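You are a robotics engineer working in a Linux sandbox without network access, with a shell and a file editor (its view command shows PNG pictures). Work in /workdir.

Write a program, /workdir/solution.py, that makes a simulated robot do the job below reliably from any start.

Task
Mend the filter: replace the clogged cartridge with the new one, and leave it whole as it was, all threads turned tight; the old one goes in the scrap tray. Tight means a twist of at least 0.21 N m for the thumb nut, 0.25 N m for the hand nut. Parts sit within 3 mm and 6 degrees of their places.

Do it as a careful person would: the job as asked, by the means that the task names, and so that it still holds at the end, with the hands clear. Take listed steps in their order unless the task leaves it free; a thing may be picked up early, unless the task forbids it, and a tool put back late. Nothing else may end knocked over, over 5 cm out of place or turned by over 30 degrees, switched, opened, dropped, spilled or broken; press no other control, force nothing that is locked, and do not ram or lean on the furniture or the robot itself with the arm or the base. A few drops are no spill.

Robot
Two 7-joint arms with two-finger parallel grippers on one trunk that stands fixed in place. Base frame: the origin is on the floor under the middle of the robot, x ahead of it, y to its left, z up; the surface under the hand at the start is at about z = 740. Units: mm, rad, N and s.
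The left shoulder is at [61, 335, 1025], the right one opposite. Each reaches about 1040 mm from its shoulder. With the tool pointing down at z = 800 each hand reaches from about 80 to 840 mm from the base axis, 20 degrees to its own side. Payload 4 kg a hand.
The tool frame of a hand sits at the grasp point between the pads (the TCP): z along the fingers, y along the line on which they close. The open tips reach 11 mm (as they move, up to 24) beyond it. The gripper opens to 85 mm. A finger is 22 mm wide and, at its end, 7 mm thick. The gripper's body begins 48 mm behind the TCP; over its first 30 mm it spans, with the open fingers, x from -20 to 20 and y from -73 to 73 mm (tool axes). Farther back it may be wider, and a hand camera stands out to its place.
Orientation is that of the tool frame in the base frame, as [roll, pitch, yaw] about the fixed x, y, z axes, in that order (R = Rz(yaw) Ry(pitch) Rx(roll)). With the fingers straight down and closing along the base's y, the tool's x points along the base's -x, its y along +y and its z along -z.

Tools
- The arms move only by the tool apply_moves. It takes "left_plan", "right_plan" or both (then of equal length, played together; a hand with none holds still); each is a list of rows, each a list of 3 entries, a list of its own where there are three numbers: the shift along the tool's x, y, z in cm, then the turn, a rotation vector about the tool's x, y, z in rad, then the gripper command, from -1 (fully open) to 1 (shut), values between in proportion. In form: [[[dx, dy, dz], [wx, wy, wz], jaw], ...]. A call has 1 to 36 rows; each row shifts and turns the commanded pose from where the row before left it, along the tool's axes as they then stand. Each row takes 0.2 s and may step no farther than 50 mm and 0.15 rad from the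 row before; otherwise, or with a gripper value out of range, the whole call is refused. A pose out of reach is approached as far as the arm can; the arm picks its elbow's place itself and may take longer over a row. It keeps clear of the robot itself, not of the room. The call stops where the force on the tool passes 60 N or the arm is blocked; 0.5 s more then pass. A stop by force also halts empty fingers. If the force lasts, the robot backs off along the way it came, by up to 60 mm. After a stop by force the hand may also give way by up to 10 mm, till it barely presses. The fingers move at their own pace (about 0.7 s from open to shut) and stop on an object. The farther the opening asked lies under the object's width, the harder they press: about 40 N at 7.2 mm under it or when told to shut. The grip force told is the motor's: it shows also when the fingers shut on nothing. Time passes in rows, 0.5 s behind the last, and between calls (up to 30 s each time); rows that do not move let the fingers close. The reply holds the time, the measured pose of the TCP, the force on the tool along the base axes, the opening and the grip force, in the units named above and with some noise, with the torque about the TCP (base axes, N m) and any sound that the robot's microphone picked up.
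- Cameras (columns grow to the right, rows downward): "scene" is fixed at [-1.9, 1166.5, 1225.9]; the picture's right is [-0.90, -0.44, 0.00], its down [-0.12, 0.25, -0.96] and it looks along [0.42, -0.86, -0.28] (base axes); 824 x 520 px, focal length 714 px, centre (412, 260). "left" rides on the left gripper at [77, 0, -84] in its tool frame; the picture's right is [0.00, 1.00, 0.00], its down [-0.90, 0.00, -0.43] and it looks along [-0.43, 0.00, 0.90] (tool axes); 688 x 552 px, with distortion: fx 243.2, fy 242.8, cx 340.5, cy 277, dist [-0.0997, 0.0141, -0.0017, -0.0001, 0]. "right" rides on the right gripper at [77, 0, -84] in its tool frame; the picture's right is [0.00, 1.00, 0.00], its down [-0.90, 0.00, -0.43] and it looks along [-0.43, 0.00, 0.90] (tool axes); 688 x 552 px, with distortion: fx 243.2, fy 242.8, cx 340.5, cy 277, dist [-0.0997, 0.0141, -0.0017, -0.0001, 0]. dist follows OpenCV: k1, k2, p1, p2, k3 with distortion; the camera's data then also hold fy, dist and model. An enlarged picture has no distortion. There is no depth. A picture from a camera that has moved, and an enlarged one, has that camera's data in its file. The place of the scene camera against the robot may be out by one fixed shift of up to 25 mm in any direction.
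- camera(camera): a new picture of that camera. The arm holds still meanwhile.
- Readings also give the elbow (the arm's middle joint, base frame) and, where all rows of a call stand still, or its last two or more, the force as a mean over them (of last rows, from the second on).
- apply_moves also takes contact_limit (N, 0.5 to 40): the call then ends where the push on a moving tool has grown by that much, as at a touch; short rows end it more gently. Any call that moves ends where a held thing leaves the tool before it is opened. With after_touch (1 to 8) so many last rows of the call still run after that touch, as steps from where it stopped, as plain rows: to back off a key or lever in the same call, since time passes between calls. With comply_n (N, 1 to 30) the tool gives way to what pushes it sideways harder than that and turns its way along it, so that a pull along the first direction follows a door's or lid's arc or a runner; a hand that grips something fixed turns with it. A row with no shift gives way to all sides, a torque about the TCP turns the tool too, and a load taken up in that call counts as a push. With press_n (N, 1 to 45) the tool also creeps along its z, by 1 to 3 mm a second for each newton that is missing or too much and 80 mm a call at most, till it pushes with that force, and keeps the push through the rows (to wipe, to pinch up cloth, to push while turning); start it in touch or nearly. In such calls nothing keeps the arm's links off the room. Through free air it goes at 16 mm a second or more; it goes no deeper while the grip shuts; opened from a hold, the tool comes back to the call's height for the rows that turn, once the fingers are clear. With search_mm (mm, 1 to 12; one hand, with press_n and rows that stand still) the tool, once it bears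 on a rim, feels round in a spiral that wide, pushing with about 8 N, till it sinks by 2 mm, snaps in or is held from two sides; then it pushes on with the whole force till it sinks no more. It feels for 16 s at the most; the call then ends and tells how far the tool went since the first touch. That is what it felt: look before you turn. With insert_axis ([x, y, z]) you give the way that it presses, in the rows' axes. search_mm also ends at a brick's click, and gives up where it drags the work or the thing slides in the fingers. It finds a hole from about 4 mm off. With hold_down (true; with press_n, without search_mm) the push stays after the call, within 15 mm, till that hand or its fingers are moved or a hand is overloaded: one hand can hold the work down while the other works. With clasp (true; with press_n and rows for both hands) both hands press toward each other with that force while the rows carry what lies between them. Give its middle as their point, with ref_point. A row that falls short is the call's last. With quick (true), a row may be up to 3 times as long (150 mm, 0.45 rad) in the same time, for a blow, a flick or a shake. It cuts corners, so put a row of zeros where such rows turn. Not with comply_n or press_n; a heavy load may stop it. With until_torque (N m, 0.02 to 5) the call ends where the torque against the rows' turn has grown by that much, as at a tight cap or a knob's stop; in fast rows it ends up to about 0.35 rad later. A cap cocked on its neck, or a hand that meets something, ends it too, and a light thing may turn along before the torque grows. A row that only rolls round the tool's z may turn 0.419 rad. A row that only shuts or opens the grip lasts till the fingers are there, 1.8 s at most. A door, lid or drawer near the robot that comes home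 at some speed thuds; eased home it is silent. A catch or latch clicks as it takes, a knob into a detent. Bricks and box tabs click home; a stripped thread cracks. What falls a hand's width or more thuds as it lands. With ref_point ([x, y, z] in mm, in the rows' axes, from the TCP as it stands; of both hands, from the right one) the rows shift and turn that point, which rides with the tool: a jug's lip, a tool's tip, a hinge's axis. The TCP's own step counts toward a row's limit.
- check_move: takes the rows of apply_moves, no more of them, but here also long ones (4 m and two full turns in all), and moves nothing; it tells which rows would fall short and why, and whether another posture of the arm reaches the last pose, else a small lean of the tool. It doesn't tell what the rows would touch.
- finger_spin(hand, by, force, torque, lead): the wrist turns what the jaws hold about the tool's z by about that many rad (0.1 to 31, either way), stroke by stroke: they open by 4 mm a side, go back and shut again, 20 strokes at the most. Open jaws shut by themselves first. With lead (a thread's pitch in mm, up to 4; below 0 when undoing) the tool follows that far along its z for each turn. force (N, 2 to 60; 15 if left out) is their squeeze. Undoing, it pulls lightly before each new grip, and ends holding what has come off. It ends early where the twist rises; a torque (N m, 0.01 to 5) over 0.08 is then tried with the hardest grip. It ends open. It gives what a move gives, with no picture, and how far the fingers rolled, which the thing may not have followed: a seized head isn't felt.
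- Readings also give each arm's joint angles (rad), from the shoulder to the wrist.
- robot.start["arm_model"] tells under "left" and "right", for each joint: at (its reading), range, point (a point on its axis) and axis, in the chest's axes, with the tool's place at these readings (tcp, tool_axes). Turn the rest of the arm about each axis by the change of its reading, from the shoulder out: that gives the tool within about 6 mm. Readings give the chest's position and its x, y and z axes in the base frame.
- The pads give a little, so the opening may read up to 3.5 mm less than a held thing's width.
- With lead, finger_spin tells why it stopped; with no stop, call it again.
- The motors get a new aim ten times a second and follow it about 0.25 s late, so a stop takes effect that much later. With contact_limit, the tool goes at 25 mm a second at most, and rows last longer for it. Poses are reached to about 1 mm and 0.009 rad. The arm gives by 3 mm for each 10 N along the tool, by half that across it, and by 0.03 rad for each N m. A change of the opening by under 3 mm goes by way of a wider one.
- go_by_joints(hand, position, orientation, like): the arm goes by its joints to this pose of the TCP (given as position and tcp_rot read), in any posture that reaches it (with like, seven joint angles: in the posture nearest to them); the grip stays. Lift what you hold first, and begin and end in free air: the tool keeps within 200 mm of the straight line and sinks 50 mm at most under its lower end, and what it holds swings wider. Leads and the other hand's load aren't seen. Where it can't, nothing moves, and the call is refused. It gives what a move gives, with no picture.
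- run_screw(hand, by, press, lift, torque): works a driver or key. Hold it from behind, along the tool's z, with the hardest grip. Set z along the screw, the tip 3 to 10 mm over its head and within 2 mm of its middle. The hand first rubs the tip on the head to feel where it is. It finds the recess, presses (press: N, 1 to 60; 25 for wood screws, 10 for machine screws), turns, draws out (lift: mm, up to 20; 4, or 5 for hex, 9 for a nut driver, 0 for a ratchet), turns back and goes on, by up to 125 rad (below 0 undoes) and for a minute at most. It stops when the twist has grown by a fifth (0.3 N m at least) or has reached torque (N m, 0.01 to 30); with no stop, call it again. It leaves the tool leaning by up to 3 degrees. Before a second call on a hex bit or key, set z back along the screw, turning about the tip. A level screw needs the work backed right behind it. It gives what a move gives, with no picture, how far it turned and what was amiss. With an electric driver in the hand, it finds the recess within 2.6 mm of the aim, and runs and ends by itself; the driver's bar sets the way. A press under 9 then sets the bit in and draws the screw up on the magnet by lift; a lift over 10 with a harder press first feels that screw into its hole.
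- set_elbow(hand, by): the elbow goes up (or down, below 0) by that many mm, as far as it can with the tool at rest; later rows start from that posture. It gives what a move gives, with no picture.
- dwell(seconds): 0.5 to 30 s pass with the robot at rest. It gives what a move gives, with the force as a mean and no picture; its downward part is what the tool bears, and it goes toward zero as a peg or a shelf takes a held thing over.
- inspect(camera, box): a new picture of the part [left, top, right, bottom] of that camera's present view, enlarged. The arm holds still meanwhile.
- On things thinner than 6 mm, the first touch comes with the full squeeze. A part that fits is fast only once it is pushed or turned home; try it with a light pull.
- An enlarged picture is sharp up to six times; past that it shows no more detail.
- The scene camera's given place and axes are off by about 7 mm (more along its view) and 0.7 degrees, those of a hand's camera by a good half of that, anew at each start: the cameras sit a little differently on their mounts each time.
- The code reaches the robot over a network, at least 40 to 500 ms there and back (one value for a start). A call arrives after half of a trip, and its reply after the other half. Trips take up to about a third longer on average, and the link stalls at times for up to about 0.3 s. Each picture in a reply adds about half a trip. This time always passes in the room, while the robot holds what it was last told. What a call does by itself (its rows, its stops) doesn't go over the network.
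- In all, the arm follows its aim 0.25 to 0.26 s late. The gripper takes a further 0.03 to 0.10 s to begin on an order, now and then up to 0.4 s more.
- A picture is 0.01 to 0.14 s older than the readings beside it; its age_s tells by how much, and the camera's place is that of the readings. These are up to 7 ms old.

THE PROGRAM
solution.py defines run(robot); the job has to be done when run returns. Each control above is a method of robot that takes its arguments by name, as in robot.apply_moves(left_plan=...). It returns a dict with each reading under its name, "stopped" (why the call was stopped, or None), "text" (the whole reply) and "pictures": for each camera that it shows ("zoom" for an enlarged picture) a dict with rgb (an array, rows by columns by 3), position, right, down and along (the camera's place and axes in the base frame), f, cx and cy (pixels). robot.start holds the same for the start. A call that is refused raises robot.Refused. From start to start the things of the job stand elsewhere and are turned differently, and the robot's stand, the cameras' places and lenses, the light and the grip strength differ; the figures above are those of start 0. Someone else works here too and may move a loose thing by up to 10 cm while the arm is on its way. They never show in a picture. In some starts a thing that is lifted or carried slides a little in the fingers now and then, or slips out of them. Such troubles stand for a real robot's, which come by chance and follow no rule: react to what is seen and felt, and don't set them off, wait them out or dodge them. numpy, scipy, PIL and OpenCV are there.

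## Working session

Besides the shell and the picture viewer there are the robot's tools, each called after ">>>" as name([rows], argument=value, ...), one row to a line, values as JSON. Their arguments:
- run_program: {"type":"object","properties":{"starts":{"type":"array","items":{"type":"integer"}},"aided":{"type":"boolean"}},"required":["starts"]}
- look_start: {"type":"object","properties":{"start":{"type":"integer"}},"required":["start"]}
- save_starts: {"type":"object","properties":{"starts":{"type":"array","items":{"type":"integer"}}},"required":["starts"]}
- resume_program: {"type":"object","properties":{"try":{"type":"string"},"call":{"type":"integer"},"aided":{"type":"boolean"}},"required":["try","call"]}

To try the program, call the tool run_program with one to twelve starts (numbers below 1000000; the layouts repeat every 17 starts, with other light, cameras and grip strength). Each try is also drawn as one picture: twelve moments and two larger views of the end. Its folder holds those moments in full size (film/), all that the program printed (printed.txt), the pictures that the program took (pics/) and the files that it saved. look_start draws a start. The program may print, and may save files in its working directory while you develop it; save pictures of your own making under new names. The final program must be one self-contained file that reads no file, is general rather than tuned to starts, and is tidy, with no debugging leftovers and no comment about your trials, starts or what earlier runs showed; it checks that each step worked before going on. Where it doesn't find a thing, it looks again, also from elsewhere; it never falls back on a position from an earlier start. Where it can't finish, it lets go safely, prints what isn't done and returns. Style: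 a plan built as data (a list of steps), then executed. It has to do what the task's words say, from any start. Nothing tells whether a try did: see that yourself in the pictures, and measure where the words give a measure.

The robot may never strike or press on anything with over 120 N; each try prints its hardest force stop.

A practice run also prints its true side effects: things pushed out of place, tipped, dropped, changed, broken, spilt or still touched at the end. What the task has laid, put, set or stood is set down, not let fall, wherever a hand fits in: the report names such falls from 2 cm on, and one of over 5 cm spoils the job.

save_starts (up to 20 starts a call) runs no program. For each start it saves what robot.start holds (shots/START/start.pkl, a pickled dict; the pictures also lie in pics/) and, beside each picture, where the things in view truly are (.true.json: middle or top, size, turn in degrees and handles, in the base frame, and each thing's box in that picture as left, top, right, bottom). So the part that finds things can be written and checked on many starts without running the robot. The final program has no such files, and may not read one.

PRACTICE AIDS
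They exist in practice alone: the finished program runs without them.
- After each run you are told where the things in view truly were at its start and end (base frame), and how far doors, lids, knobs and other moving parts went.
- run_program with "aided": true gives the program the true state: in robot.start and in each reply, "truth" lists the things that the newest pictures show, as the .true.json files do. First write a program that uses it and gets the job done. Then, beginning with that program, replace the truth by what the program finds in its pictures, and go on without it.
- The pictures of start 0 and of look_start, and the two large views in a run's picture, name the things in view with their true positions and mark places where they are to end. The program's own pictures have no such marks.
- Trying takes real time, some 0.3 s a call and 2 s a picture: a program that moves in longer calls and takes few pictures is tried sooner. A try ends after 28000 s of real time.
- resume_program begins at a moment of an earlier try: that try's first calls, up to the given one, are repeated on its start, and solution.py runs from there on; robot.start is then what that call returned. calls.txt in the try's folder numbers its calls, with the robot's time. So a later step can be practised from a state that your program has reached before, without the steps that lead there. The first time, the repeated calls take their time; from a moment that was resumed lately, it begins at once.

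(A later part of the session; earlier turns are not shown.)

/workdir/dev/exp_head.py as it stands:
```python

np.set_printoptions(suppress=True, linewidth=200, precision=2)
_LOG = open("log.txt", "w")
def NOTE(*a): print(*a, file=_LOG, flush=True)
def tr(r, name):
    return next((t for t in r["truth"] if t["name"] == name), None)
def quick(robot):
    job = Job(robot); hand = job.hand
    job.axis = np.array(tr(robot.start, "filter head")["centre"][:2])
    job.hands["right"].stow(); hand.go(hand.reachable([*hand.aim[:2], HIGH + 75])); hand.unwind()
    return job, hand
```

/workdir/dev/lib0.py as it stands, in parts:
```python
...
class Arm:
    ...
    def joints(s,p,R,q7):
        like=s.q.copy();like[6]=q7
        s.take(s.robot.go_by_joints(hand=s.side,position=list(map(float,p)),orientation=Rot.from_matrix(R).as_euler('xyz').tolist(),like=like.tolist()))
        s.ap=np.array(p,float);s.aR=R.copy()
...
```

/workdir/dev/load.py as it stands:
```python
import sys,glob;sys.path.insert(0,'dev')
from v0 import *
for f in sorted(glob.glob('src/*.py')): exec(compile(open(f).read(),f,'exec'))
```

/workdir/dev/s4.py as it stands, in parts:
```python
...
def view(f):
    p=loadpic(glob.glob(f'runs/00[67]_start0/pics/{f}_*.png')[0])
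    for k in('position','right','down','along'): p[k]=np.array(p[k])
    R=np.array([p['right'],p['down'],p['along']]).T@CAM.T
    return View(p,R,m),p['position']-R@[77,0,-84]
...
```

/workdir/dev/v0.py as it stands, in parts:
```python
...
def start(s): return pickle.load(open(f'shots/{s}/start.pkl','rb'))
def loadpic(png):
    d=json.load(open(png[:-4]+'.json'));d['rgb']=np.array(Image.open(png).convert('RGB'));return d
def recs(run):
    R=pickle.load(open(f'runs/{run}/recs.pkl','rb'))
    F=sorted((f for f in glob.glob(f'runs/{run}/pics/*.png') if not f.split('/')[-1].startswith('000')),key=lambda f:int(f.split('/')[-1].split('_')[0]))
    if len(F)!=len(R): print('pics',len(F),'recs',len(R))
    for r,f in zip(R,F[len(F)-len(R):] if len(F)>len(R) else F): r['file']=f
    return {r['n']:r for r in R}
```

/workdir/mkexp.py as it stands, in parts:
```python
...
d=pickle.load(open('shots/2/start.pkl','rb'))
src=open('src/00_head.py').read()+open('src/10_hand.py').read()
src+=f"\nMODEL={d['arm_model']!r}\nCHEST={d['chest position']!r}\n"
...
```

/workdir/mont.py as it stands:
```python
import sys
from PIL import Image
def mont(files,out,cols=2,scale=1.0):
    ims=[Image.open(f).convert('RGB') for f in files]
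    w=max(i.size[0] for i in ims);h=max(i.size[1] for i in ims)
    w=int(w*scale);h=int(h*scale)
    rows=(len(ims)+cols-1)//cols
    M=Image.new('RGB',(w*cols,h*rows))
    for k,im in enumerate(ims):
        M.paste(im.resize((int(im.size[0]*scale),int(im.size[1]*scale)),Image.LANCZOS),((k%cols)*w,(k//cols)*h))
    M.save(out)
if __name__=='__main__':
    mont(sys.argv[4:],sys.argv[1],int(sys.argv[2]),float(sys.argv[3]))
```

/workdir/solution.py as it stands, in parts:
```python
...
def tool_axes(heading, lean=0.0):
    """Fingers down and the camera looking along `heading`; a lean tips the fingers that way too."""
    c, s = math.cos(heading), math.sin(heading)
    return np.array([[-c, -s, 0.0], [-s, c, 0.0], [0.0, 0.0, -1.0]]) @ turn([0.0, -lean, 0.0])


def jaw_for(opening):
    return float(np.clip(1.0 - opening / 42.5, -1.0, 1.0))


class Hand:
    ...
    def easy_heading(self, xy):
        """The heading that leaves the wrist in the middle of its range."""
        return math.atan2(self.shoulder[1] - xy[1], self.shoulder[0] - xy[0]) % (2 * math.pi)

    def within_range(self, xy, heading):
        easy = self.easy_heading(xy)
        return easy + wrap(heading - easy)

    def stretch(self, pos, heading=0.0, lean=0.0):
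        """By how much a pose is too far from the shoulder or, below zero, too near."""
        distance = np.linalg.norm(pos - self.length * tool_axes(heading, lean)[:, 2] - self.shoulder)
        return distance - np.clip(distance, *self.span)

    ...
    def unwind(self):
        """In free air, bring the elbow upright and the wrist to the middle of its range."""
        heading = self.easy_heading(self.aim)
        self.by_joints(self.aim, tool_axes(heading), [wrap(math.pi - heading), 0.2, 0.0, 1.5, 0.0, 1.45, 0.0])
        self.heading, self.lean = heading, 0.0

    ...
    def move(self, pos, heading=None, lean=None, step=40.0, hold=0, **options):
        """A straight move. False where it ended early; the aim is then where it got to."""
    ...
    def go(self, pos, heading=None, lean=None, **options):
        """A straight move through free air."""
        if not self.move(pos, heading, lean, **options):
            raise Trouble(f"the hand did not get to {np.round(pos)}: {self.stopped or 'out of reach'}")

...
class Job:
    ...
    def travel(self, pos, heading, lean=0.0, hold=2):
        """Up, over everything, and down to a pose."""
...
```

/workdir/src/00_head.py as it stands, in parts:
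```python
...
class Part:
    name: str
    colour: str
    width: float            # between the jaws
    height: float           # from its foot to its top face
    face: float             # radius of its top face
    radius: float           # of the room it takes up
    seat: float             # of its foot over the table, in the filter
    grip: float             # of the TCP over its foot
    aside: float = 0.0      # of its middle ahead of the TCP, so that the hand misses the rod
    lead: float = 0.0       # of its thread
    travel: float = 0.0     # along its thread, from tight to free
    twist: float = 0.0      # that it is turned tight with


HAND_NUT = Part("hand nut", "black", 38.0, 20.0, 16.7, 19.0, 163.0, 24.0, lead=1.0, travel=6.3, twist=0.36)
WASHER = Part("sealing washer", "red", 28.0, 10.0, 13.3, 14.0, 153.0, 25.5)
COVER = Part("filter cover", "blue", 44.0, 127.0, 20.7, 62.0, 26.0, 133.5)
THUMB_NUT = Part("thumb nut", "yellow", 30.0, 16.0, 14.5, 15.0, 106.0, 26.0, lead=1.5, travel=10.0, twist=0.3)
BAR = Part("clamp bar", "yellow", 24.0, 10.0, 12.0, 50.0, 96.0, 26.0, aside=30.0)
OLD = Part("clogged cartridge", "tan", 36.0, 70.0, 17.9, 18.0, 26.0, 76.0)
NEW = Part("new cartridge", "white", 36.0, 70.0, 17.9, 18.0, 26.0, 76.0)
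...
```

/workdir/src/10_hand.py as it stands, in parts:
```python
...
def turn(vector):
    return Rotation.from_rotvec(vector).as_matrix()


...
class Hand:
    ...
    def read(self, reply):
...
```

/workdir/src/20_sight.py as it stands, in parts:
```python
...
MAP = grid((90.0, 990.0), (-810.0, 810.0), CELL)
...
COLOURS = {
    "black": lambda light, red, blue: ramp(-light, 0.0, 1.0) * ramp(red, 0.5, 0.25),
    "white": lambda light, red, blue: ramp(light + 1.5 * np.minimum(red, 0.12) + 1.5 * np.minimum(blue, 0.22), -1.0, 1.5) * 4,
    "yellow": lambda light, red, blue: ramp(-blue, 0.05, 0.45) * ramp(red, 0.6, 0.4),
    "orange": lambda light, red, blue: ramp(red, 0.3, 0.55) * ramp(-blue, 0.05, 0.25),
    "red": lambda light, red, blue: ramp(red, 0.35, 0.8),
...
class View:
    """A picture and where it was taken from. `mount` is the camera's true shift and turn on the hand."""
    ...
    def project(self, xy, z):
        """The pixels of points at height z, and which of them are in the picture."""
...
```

View /tmp/m.png

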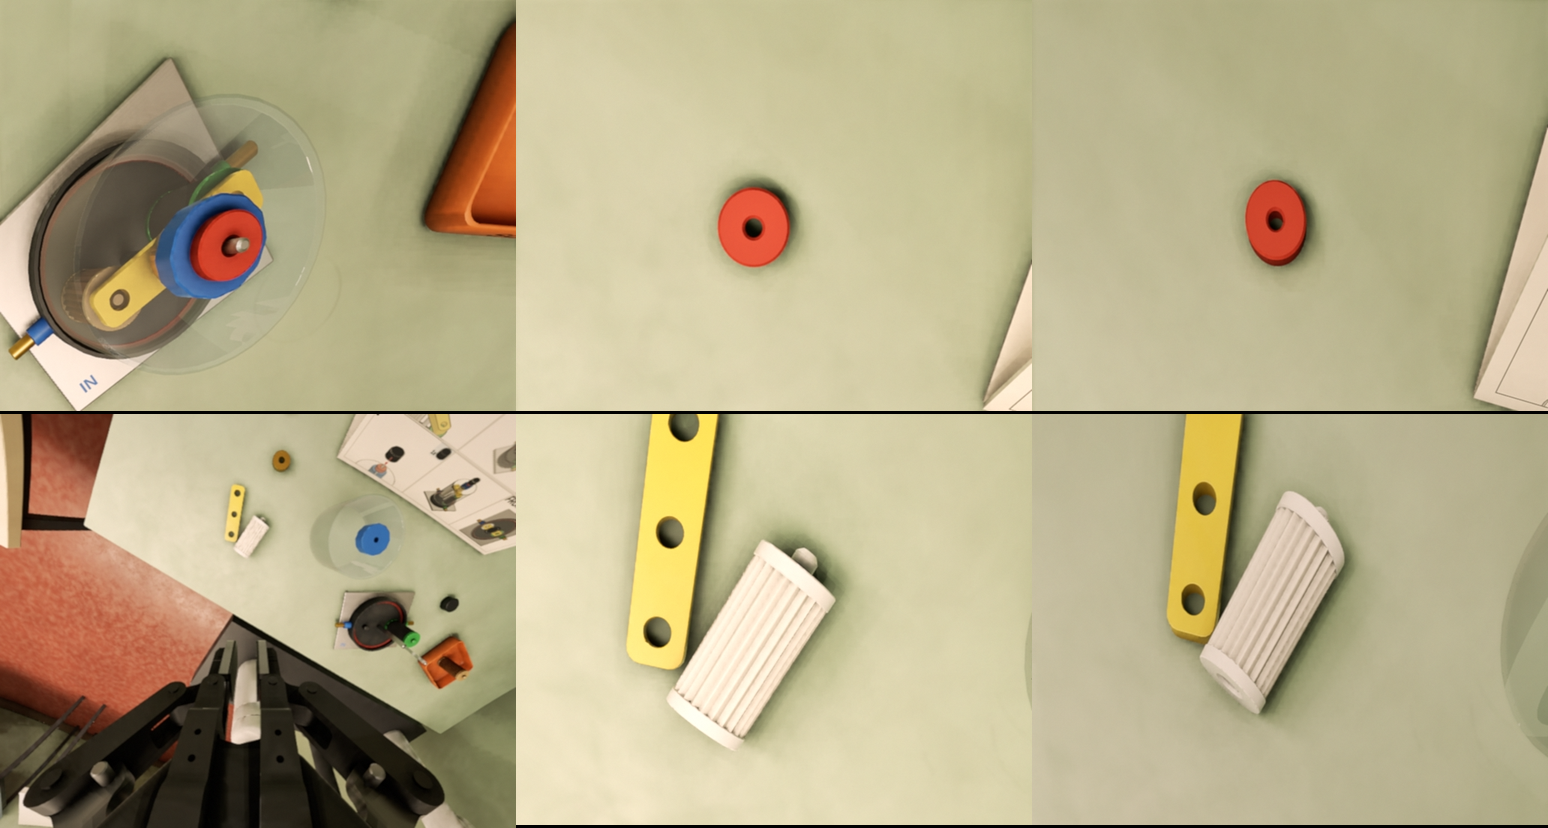

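```bash
cd /workdir && grep -n "see sealing washer" runs/017_start4/log.txt runs/017_start40/log.txt | cut -c1-150; python3 - <<'EOF'
import sys;sys.path.insert(0,'dev')
from v0 import *
for run in ('017_start4','017_start40'):
    R=recs(run)
    print([(n,r.get('part')) for n,r in R.items() if r.get('part') in('sealing washer','thumb nut','hand nut')])
EOF
```

```text
runs/017_start4/log.txt:40:[260/110]    see sealing washer [354.2 171.5] moved [ 0.3 -0. ] err [-0.8  0.5] swell -0.31 share 0.78
runs/017_start4/log.txt:41:[263/113]    see sealing washer [354.  171.8] moved [-0.1  0.3] err [-1.   0.8] swell -0.22 share 1.00
runs/017_start4/log.txt:46:[290/142]    see sealing washer [354.5 171.6] moved [ 0.3 -0.1] err [-0.5  0.6] swell -0.29 share 0.84
runs/017_start4/log.txt:47:[292/145]    see sealing washer [354.6 171.5] moved [ 0.4 -0.2] err [-0.4  0.5] swell -0.31 share 0.83
runs/017_start4/log.txt:48:[302/152]    see sealing washer [354.3 171.5] moved [-0.1 -0.1] err [-0.7  0.5] swell -0.33 share 0.83
runs/017_start4/log.txt:49:[306/155]    see sealing washer [354.2 171.9] moved [-0.1  0.4] err [-0.8  0.9] swell -0.23 share 1.00
runs/017_start4/log.txt:56:[336/184]    see sealing washer NONE
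runs/017_start4/log.txt:57:[339/187]    see sealing washer [561. 588.] moved [-0.  3.] err [-2. -4.] swell 0.50 share 0.86
runs/017_start40/log.txt:40:[252/104]    see sealing washer [405.2 129.1] moved [-0.5  0.5] err [-0.8  0.1] swell 0.08 share 0.87
runs/017_start40/log.txt:41:[256/107]    see sealing washer [405.4 128.9] moved [-0.  0.] err [-0.6 -0.1] swell -0.17 share 1.00
runs/017_start40/log.txt:44:[279/123]    see sealing washer [525. 588.] moved [-0.  0.] err [-0.  0.] swell -0.21 share 1.00
runs/017_start40/log.txt:139:[955/457]    see sealing washer [524.8 587.5] moved [-0.2 -0.5] err [-0.2 -0.5] swell -0.42 share 0.70
runs/017_start40/log.txt:140:[961/460]    see sealing washer [525.  587.8] moved [0.2 0.3] err [-0.  -0.2] swell -0.21 share 1.00
runs/017_start40/log.txt:142:[978/473]    see sealing washer [405.5 127.7] moved [-0.3 -0.2] err [-0.5 -0.3] swell -0.25 share 1.00
runs/017_start40/log.txt:146:[984/477]    see sealing washer [405.3 127.9] moved [-0.3  0. ] err [ 0.3 -0.1] swell -0.18 share 1.00
[(18, 'hand nut'), (20, 'hand nut'), (22, 'hand nut'), (24, 'hand nut'), (26, 'hand nut'), (28, 'hand nut'), (30, 'hand nut'), (44, 'hand nut'), (47, 'hand nut'), (101, 'hand nut'), (110, 'sealing washer'), (113, 'sealing washer'), (142, 'sealing washer'), (145, 'sealing washer'), (152, 'sealing washer'), (155, 'sealing washer'), (184, 'sealing washer'), (187, 'sealing washer'), (230, 'thumb nut'), (233, 'thumb nut'), (289, 'thumb nut')]
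[(18, 'hand nut'), (20, 'hand nut'), (22, 'hand nut'), (24, 'hand nut'), (26, 'hand nut'), (28, 'hand nut'), (30, 'hand nut'), (44, 'hand nut'), (47, 'hand nut'), (95, 'hand nut'), (104, 'sealing washer'), (107, 'sealing washer'), (123, 'sealing washer'), (157, 'thumb nut'), (160, 'thumb nut'), (210, 'thumb nut'), (357, 'thumb nut'), (360, 'thumb nut'), (371, 'thumb nut'), (423, 'thumb nut'), (457, 'sealing washer'), (460, 'sealing washer'), (473, 'sealing washer'), (477, 'sealing washer'), (483, 'hand nut'), (486, 'hand nut'), (495, 'hand nut'), (547, 'hand nut')]
```

```bash
cd /workdir && python3 - <<'EOF'
import sys;sys.path.insert(0,'dev')
from v0 import *
from mont import mont
R=recs('017_start4');Q=recs('017_start40')
fs=[R[155]['file'],R[187]['file'],Q[123]['file'],Q[460]['file'],Q[210]['file'],Q[95]['file']]
mont(fs,'/tmp/m.png',3,0.6)
EOF
```

```text
(no output)
```

View /tmp/m.png

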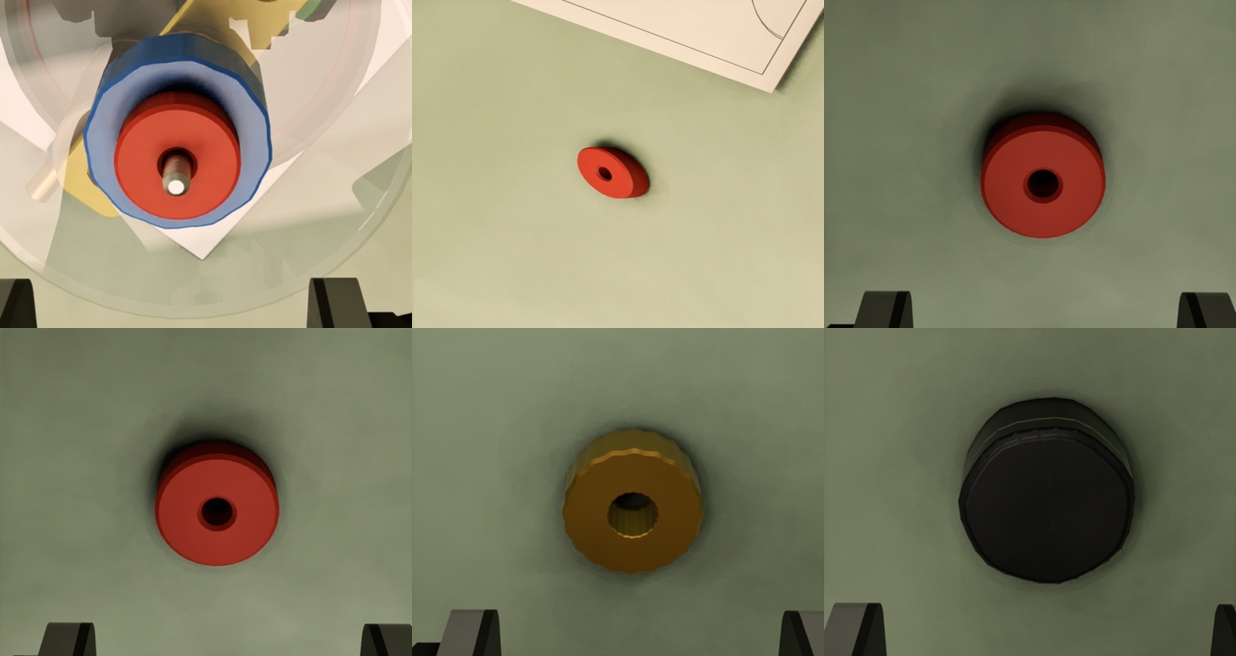

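```bash
cd /workdir && cat > /tmp/b.py <<'EOF'
exec(open('dev/load.py').read())
ims=[]
for run in ('017_start4','017_start2','017_start41','017_start42'):
    R=recs(run)
    vs=[View(loadpic(f'runs/{run}/pics/000_{s}.png')) for s in ('left','right')]
    ns=[n for n,r in R.items() if 'zoom' not in r['file']][:4]
    vs+=[View(loadpic(R[n]['file']),R[n]['rot'],rows=290) for n in ns]
    b=functools.reduce(np.logical_or,[v.bare for v in vs]); s=functools.reduce(np.logical_or,[v.seen for v in vs])
    im=(b*155+s*100).astype(np.uint8)[::-1,::-1]
    ims.append(im)
    print(run, MAP[b].min(0), MAP[b].max(0))
Image.fromarray(np.vstack([np.hstack(ims[:2]),np.hstack(ims[2:])])).save('/tmp/m.png')
EOF
python3 /tmp/b.py; nproc
```

```text
017_start4 [ 186. -543.] [876. 807.]
017_start2 [ 333. -603.] [987. 783.]
017_start41 [ 189. -447.] [870. 807.]
017_start42 [ 234. -651.] [927. 732.]
2
```

View /tmp/m.png

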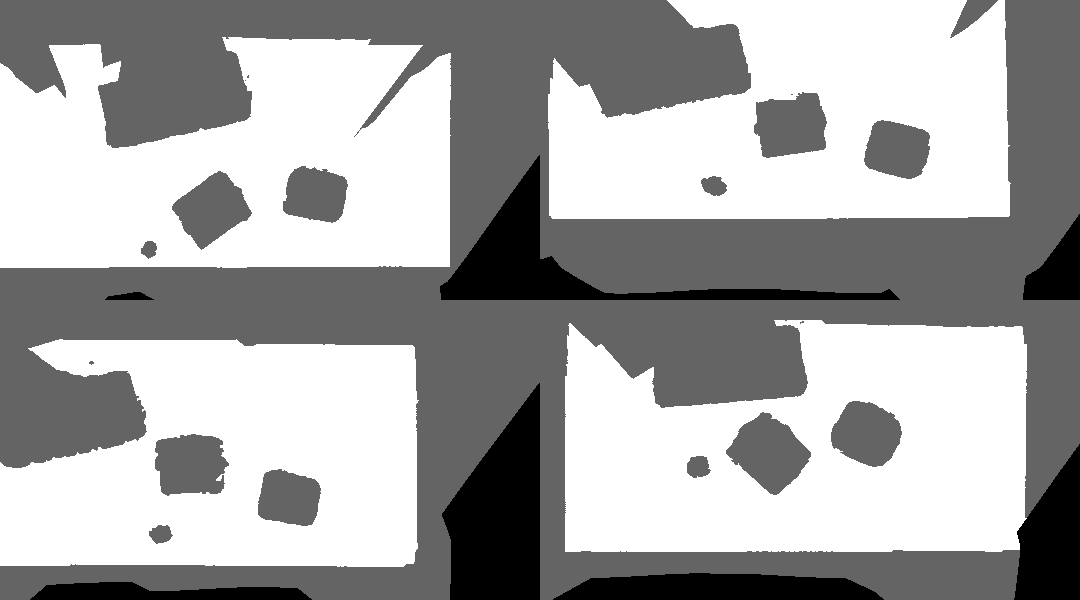

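```bash
cd /workdir && python3 - <<'EOF'
p='src/00_head.py'
s=open(p).read()
s=s.replace('''    height: float           # from its foot to its top face
''','''    height: float           # from its foot to its top face
    piece: float            # the height of the piece at its top that it is gripped by
''')
for a,b in (('38.0, 20.0, ','20.0, '),('28.0, 10.0, ','10.0, '),('44.0, 127.0, ','18.0, '),('30.0, 16.0, ','14.0, '),('24.0, 10.0, ','10.0, '),('36.0, 70.0, ','70.0, ')):
    s=s.replace(a,a+b)
open(p,'w').write(s)
EOF
cat > src/22_fallen.py <<'EOF'


# ---------------------------------------------------------------- seeing a part that fell

WAYS = np.exp(1j * np.arange(48) * math.tau / 48)


@functools.cache
def corners(part):
    """Points round both ends of the piece that a part is gripped by, about the middle of that piece."""
    rim = [(way.real * part.width / 2, way.imag * part.width / 2) for way in WAYS[::2]]
    if part is BAR:
        rim = [(x * along, y * across) for along, across in ((49, 8), (45, 12)) for x in (-1, 1) for y in (-1, 1)]
    return np.array([(x, y, end * part.piece / 2) for x, y in rim for end in (-1, 1)])


def silhouettes(view, part, middles, axes):
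    """For each pose, pixels round the piece's silhouette and the way out at each, as complex numbers."""
    points = middles[:, None] + corners(part) @ axes.transpose(0, 2, 1)
    u, v, _ = view.project(points[..., :2], points[..., 2])
    centre = (u + 1j * v).mean(axis=1, keepdims=True)
    arms = u + 1j * v - centre
    lengthwise = np.exp(1j * np.angle(arms @ corners(part)[:, 0 if part is BAR else 2]))[:, None]
    support = ((arms / lengthwise)[..., None] / WAYS).real.max(axis=1)
    rays = np.exp(1j * np.angle(WAYS.real * max(part.piece / part.width, 1 + 2 * (part is BAR)) + 1j * WAYS.imag))
    reach = support[:, None] / np.maximum((rays[:, None] / WAYS).real, 1e-3)
    return centre + lengthwise * rays * reach.min(axis=2), lengthwise * WAYS[reach.argmin(axis=2)]


def pose_scores(view, part, middles, axes, gap):
    """How well each pose's silhouette parts the part's colour from what is round it, judged `gap` to either side."""
    edge, out = silhouettes(view, part, middles, axes)
    out *= gap * view.picture["f"] / np.linalg.norm(middles[0] - view.place)
    inner, outer = (cv2.remap(view.tones, at.real.astype(np.float32), at.imag.astype(np.float32), cv2.INTER_LINEAR,
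                              borderMode=cv2.BORDER_REPLICATE) for at in (edge - out, edge + out))
    within, without = (np.minimum(COLOURS[part.colour](*np.moveaxis(tones - view.table_tones, -1, 0)), 1.0)
                       for tones in (inner, outer))
    contrast = np.tanh(np.linalg.norm(inner - outer, axis=2) / 0.15)
    return (contrast * (0.5 + 0.5 * within) + within - without).mean(axis=1) / 2


def fit_pose(views, part, guess):
    """The score, middle and axes of the piece's best pose near a guess: poses are bred from ever smaller changes."""
    random = np.random.default_rng(0)
    size = np.abs(corners(part)).max()
    results = []
    for yaw, roll in [(0.0, 0.0)] + [(yaw, 0.0 if part is BAR else math.pi / 2) for yaw in np.radians([30, 75, 120, 165])]:
        middles, axes = np.array([guess], float), Rotation.from_euler("xyz", [[roll, 0.0, yaw]]).as_matrix()
        for spread in np.geomspace(6.0, 0.25, 22):
            parents = np.arange(120) % len(middles)
            change = random.normal(size=(2, len(parents), 3)) * spread * (np.arange(len(parents)) >= len(middles))[:, None]
            middles, axes = middles[parents] + change[0] * [0.7, 0.7, 1.2], turn(change[1] * 0.8 / size) @ axes[parents]
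            scores = np.mean([pose_scores(view, part, middles, axes, 0.6 + spread) for view in views], axis=0)
            best = np.argsort(-scores)[:8]
            middles, axes = middles[best], axes[best]
        results.append((scores.max(), middles[0], axes[0]))
    return max(results, key=lambda result: result[0])
EOF
cat > dev/pf.py <<'EOF'
exec(open('dev/load.py').read())
import time
PARTS={p.name:p for p in (HAND_NUT,WASHER,COVER,THUMB_NUT,BAR,OLD,NEW)}
def mk(r,run):
    v=View(loadpic(r['file']),r['rot'],r['mount'],rows=None if 'zoom' in r['file'] else 290)
    if 'zoom' in r['file']: v.table_tones=View(loadpic(f'runs/{run}/pics/000_left.png')).table_tones
    return v
def draw(views,part,m,a,size=260):
    out=[]
    for v in views:
        im=v.picture['rgb'].copy(); e,_=silhouettes(v,part,m[None],a[None])
        for p in e[0]: cv2.circle(im,(int(round(p.real)),int(round(p.imag))),2,(255,0,255),-1)
        out.append(cv2.resize(im,(size,size*4//5),interpolation=cv2.INTER_AREA))
    return np.hstack(out)
EOF
cat > /tmp/b.py <<'EOF'
exec(open('dev/pf.py').read())
rows=[]
for run,ns in (('016_start2',(401,405,409)),('017_start2',(468,472,476)),('017_start4',(129,133,137)),('017_start4',(171,175,179)),('017_start4',(383,387,391))):
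    R=recs(run); part=PARTS[R[ns[0]]['lost']]; t=next(t for t in R[ns[0]]['truth'] if t['name']==part.name)
    vs=[mk(R[n],run) for n in ns]; c=np.array(t['centre'],float)
    if part is COVER: c[2]+=54.5
    t0=time.time(); s,m,a=fit_pose(vs,part,c+[6,-5,10])
    print(part.name,round(s,2),m-c,a[:,2],np.degrees(np.arctan2(a[1,0],a[0,0])).round(),t['yaw'],round(time.time()-t0,1))
    rows.append(draw(vs,part,m,a,300))
Image.fromarray(np.vstack(rows)).save('/tmp/m.png')
EOF
python3 /tmp/b.py
```

```text
clamp bar 0.96 [-0.66  1.14 -0.39] [-0.11 -0.03  0.99] 99.0 99.0 1.7
filter cover 0.83 [-0.36  0.18 -0.64] [-0.01  0.02  1.  ] -1.0 -84.0 2.7
sealing washer 0.92 [-0.74  0.5  -0.22] [0.12 0.1  0.99] 6.0 -53.0 2.9
sealing washer 0.99 [ 0.56  0.27 -0.04] [ 0.09  0.09 -0.99] 50.0 1.0 2.7
new cartridge 0.53 [-2.36  0.11 -1.23] [ 1.   -0.02  0.03] 88.0 128.0 2.7
```

View /tmp/m.png

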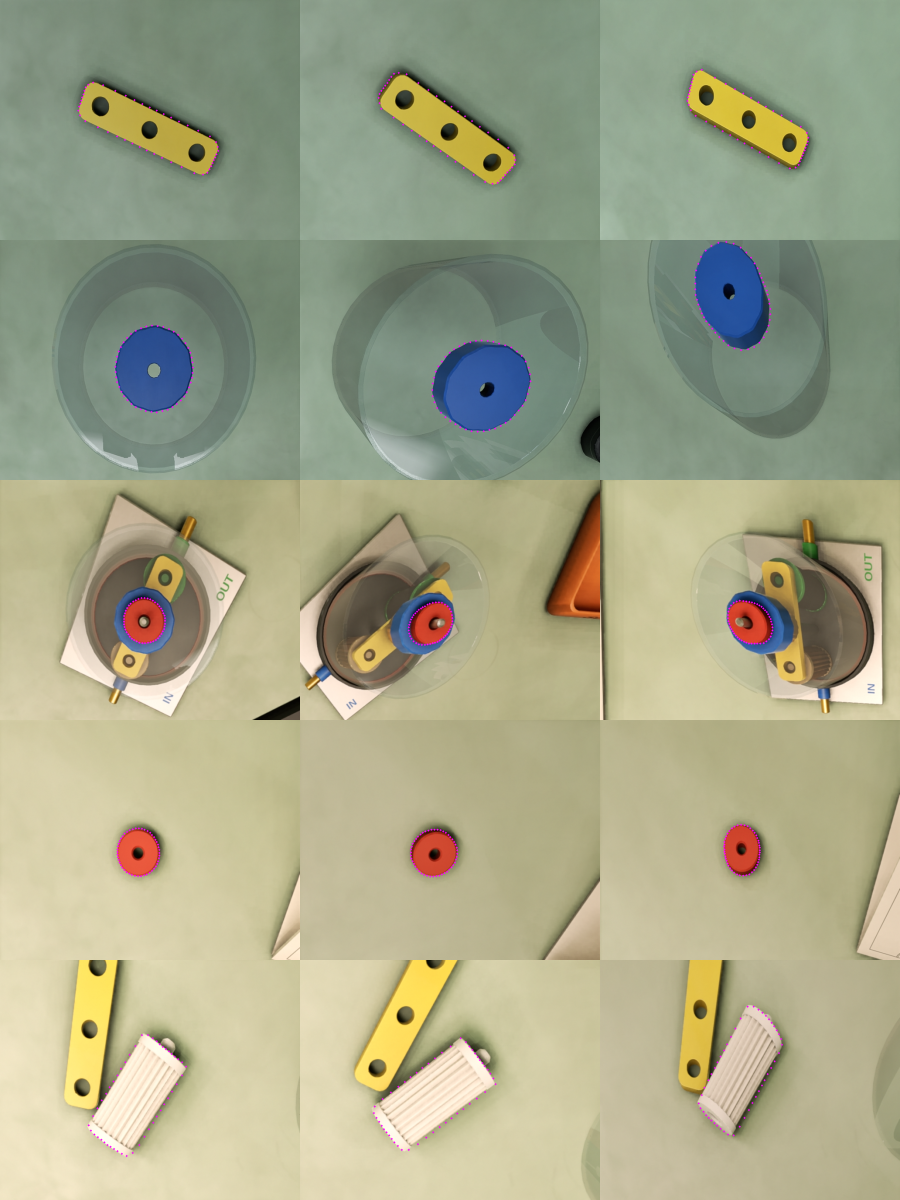

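```bash
cd /workdir && cat src/*.py dev/exp_head.py > solution.py && cat >> solution.py <<'EOF'

def run(robot):
    job, hand = quick(robot)
    import pickle
    out = []
    def shot(tag):
        v = View(robot.start["pictures"]["scene"])
        mid = hand.pos - 70 * hand.rot[:, 2]
        u, w, _ = v.project(mid[None, :2], mid[2:]); u, w = float(u[0]), float(w[0])
        r = robot.inspect(camera="scene", box=[int(u - 150), int(w - 110), int(u + 150), int(w + 110)])
        out.append((tag, hand.pos.copy(), hand.rot.copy(), hand.width, r["pictures"]["zoom"]))
    p = np.array([330.0, 560.0, 1000.0]); e = hand.easy_heading(p)
    look = math.atan2(1166.5 - 560, -1.9 - 330)
    hand.jaw = jaw_for(50)
    job.travel(p, hand.within_range(p, look)); shot("front")
    hand.go(p, hand.within_range(p, look + math.pi / 2), hold=2); shot("side")
    pickle.dump(out, open("hand.pkl", "wb"))
    p = np.array([420.0, 560.0, 1000.0]); e = hand.easy_heading(p)
    job.travel(p, e)
    for dh in (0.0, 0.9, -0.9, 1.57, -1.57, 2.3, -2.3):
        for lean in (-1.05, 0.6):
            a, b = tool_axes(hand.heading, hand.lean), tool_axes(e + dh, lean)
            rows = [[[0, 0, 0], Rotation.from_matrix(a.T @ b).as_rotvec().tolist(), hand.jaw], [(b.T @ [0, 0, -23.0]).tolist(), [0, 0, 0], hand.jaw]]
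            r = robot.check_move(left_plan=rows)
            NOTE(dh, lean, round(hand.stretch(p - [0, 0, 230], e + dh, lean)), [k for k in r if k != "text"], r["text"][:420].replace("\n", " | "))
    for dh, lean in ((1.2, -1.05), (-1.2, -1.05), (0, 0.6), (2.3, -1.05), (1.5, 0.6)):
        t = robot.camera(camera="left").get("clock")
        ok = hand.move(p, e + dh, lean, hold=2); j1 = hand.joints.copy()
        ok2 = hand.move(p - [0, 0, 130], hold=2)
        r = robot.dwell(seconds=0.5)
        NOTE("moved", dh, lean, ok, ok2, j1, hand.joints, r["left_elbow"], hand.pos - hand.aim, r["clock"], t)
        hand.move(p); hand.move(p, e, 0.0, hold=2); NOTE("   back", hand.joints); hand.unwind()
EOF
```

```text
(no output)
```

>>> run_program(starts=[0], aided=true)

```text
start 0: the program ran to its end; ended at 85 s after 60 calls; force stops 0; side effects: none; picture: runs/018_start0/film.png
truly, at the start (base frame, mm): filter head middle [454.0, 168.0, 827.0], turned -106.0 degrees; new cartridge middle [441.0, 406.0, 778.0], turned 110.0 degrees; carbon cartridge middle [444.0, 133.0, 804.0], turned -106.0 degrees; clamp bar middle [454.0, 168.0, 841.0], turned -106.0 degrees; filter cover middle [454.0, 168.0, 829.0], turned -106.0 degrees; sealing washer middle [454.0, 168.0, 898.0], turned -106.0 degrees; thumb nut middle [454.0, 168.0, 854.0], turned -106.0 degrees; hand nut middle [454.0, 168.0, 913.0], turned -106.0 degrees; clogged cartridge middle [464.0, 202.0, 804.0], turned -106.0 degrees; scrap top [508.0, -101.0, 744.0], turned -82.0 degrees; scrap tray middle [508.0, -101.0, 757.0], turned -82.0 degrees; filter leaflet middle [750.0, 246.0, 873.0], turned -95.0 degrees
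truly, at the end (base frame, mm): filter head middle [454.0, 168.0, 827.0], turned -106.0 degrees; new cartridge middle [441.0, 406.0, 778.0], turned 110.0 degrees; carbon cartridge middle [444.0, 133.0, 804.0], turned -106.0 degrees; clamp bar middle [454.0, 168.0, 841.0], turned -106.0 degrees; filter cover middle [454.0, 168.0, 829.0], turned -106.0 degrees; sealing washer middle [454.0, 168.0, 898.0], turned -106.0 degrees; thumb nut middle [454.0, 168.0, 854.0], turned -106.0 degrees; hand nut middle [454.0, 168.0, 913.0], turned -106.0 degrees; clogged cartridge middle [464.0, 202.0, 804.0], turned -106.0 degrees
```

```bash
cd /workdir && cut -c1-420 runs/018_start0/log.txt; cat > /tmp/b.py <<'EOF'
exec(open('dev/load.py').read())
out=pickle.load(open('runs/018_start0/hand.pkl','rb'))
ims=[]
for tag,pos,rot,w,pic in out:
    v=View(pic); im=pic['rgb'].copy()
    ax=1 if tag=='front' else 0
    for a in range(-120,121,20):
        for z in range(-200,41,20):
            q=np.zeros(3);q[ax]=a;q[2]=z
            P=pos+rot@q; u,vv,_=v.project(P[None,:2],P[2:])
            cv2.circle(im,(int(u[0]),int(vv[0])),3 if (a==0 or z==0) else 1,(255,0,255) if a>=0 else (0,255,255),-1)
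    ims.append(im); print(im.shape,w)
Image.fromarray(np.hstack(ims)).save('/tmp/m.png')
EOF
python3 /tmp/b.py
```

```text
0.0 -1.05 -79 ['stopped', 'left hand would fall short', 'truth', 'pictures'] left hand would fall short: row 1, 2 (row 1: joint 4 at its end (1 is at the shoulder); short by 0.0 mm and 0.14 rad; no clear posture reaches the last pose from here; it does with the tool turned by [0.227, 0.14, 0.454] rad about the base axes)
0.0 0.6 0 ['stopped', 'every row is in reach', 'truth', 'pictures'] every row is in reach
0.9 -1.05 0 ['stopped', 'every row is in reach', 'truth', 'pictures'] every row is in reach
0.9 0.6 0 ['stopped', 'every row is in reach', 'truth', 'pictures'] every row is in reach
-0.9 -1.05 0 ['stopped', 'every row is in reach', 'truth', 'pictures'] every row is in reach
-0.9 0.6 0 ['stopped', 'every row is in reach', 'truth', 'pictures'] every row is in reach
1.57 -1.05 0 ['stopped', 'every row is in reach', 'truth', 'pictures'] every row is in reach
1.57 0.6 0 ['stopped', 'every row is in reach', 'truth', 'pictures'] every row is in reach
-1.57 -1.05 0 ['stopped', 'every row is in reach', 'truth', 'pictures'] every row is in reach
-1.57 0.6 0 ['stopped', 'every row is in reach', 'truth', 'pictures'] every row is in reach
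2.3 -1.05 0 ['stopped', 'every row is in reach', 'truth', 'pictures'] every row is in reach
2.3 0.6 0 ['stopped', 'every row is in reach', 'truth', 'pictures'] every row is in reach
-2.3 -1.05 0 ['stopped', 'every row is in reach', 'truth', 'pictures'] every row is in reach
-2.3 0.6 0 ['stopped', 'every row is in reach', 'truth', 'pictures'] every row is in reach
moved 1.2 -1.05 True True [ 0.69  0.65  0.91  1.94  0.69  0.98 -2.09] [ 0.62  0.96  0.82  2.    0.62  0.7  -2.29] [346.6, 134.5, 1260.0] [ 0.2 -0.7  0.1] 30.4 None
   back [-0.49  0.32  0.1   1.62 -0.04  1.2   0.05]
moved -1.2 -1.05 True True [-1.92  0.87 -1.16  1.88 -0.37  0.86  1.82] [-1.84  1.13 -1.01  1.95 -0.25  0.63  1.98] [-49.2, 690.0, 1206.3] [-0.9 -0.7 -1.3] 43.5 None
   back [-0.72  0.34 -0.21  1.61  0.07  1.2  -0.06]
moved 0 0.6 True True [-0.64  0.78 -0.16  1.02  0.08  1.95 -0.07] [-0.65  0.91 -0.17  1.19  0.1   1.64 -0.08] [321.1, 535.3, 1285.1] [ 0.  -0.8  0.6] 54.1 None
   back [-0.73  0.34 -0.22  1.61  0.07  1.21 -0.06]
moved 2.3 -1.05 True True [ 0.04  1.02  0.73  1.01  0.18  1.99 -2.2 ] [ 0.04  1.2   0.69  1.07  0.06  1.8  -2.32] [456.1, 325.0, 1171.2] [0.6 0.8 0.3] 65.8 None
   back [-0.71  0.33 -0.18  1.62  0.06  1.2  -0.04]
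moved 1.5 0.6 True True [-0.94  0.48  0.01  1.56 -0.55  1.42 -0.94] [-0.94  0.67  0.01  1.72 -0.6   1.13 -0.74] [208.8, 547.5, 1353.5] [ 0.7  1.4 -0.7] 79.1 None
   back [-0.72  0.34 -0.2   1.61  0.07  1.21 -0.06]
(520, 824, 3) 50.5
(520, 824, 3) 50.5
```

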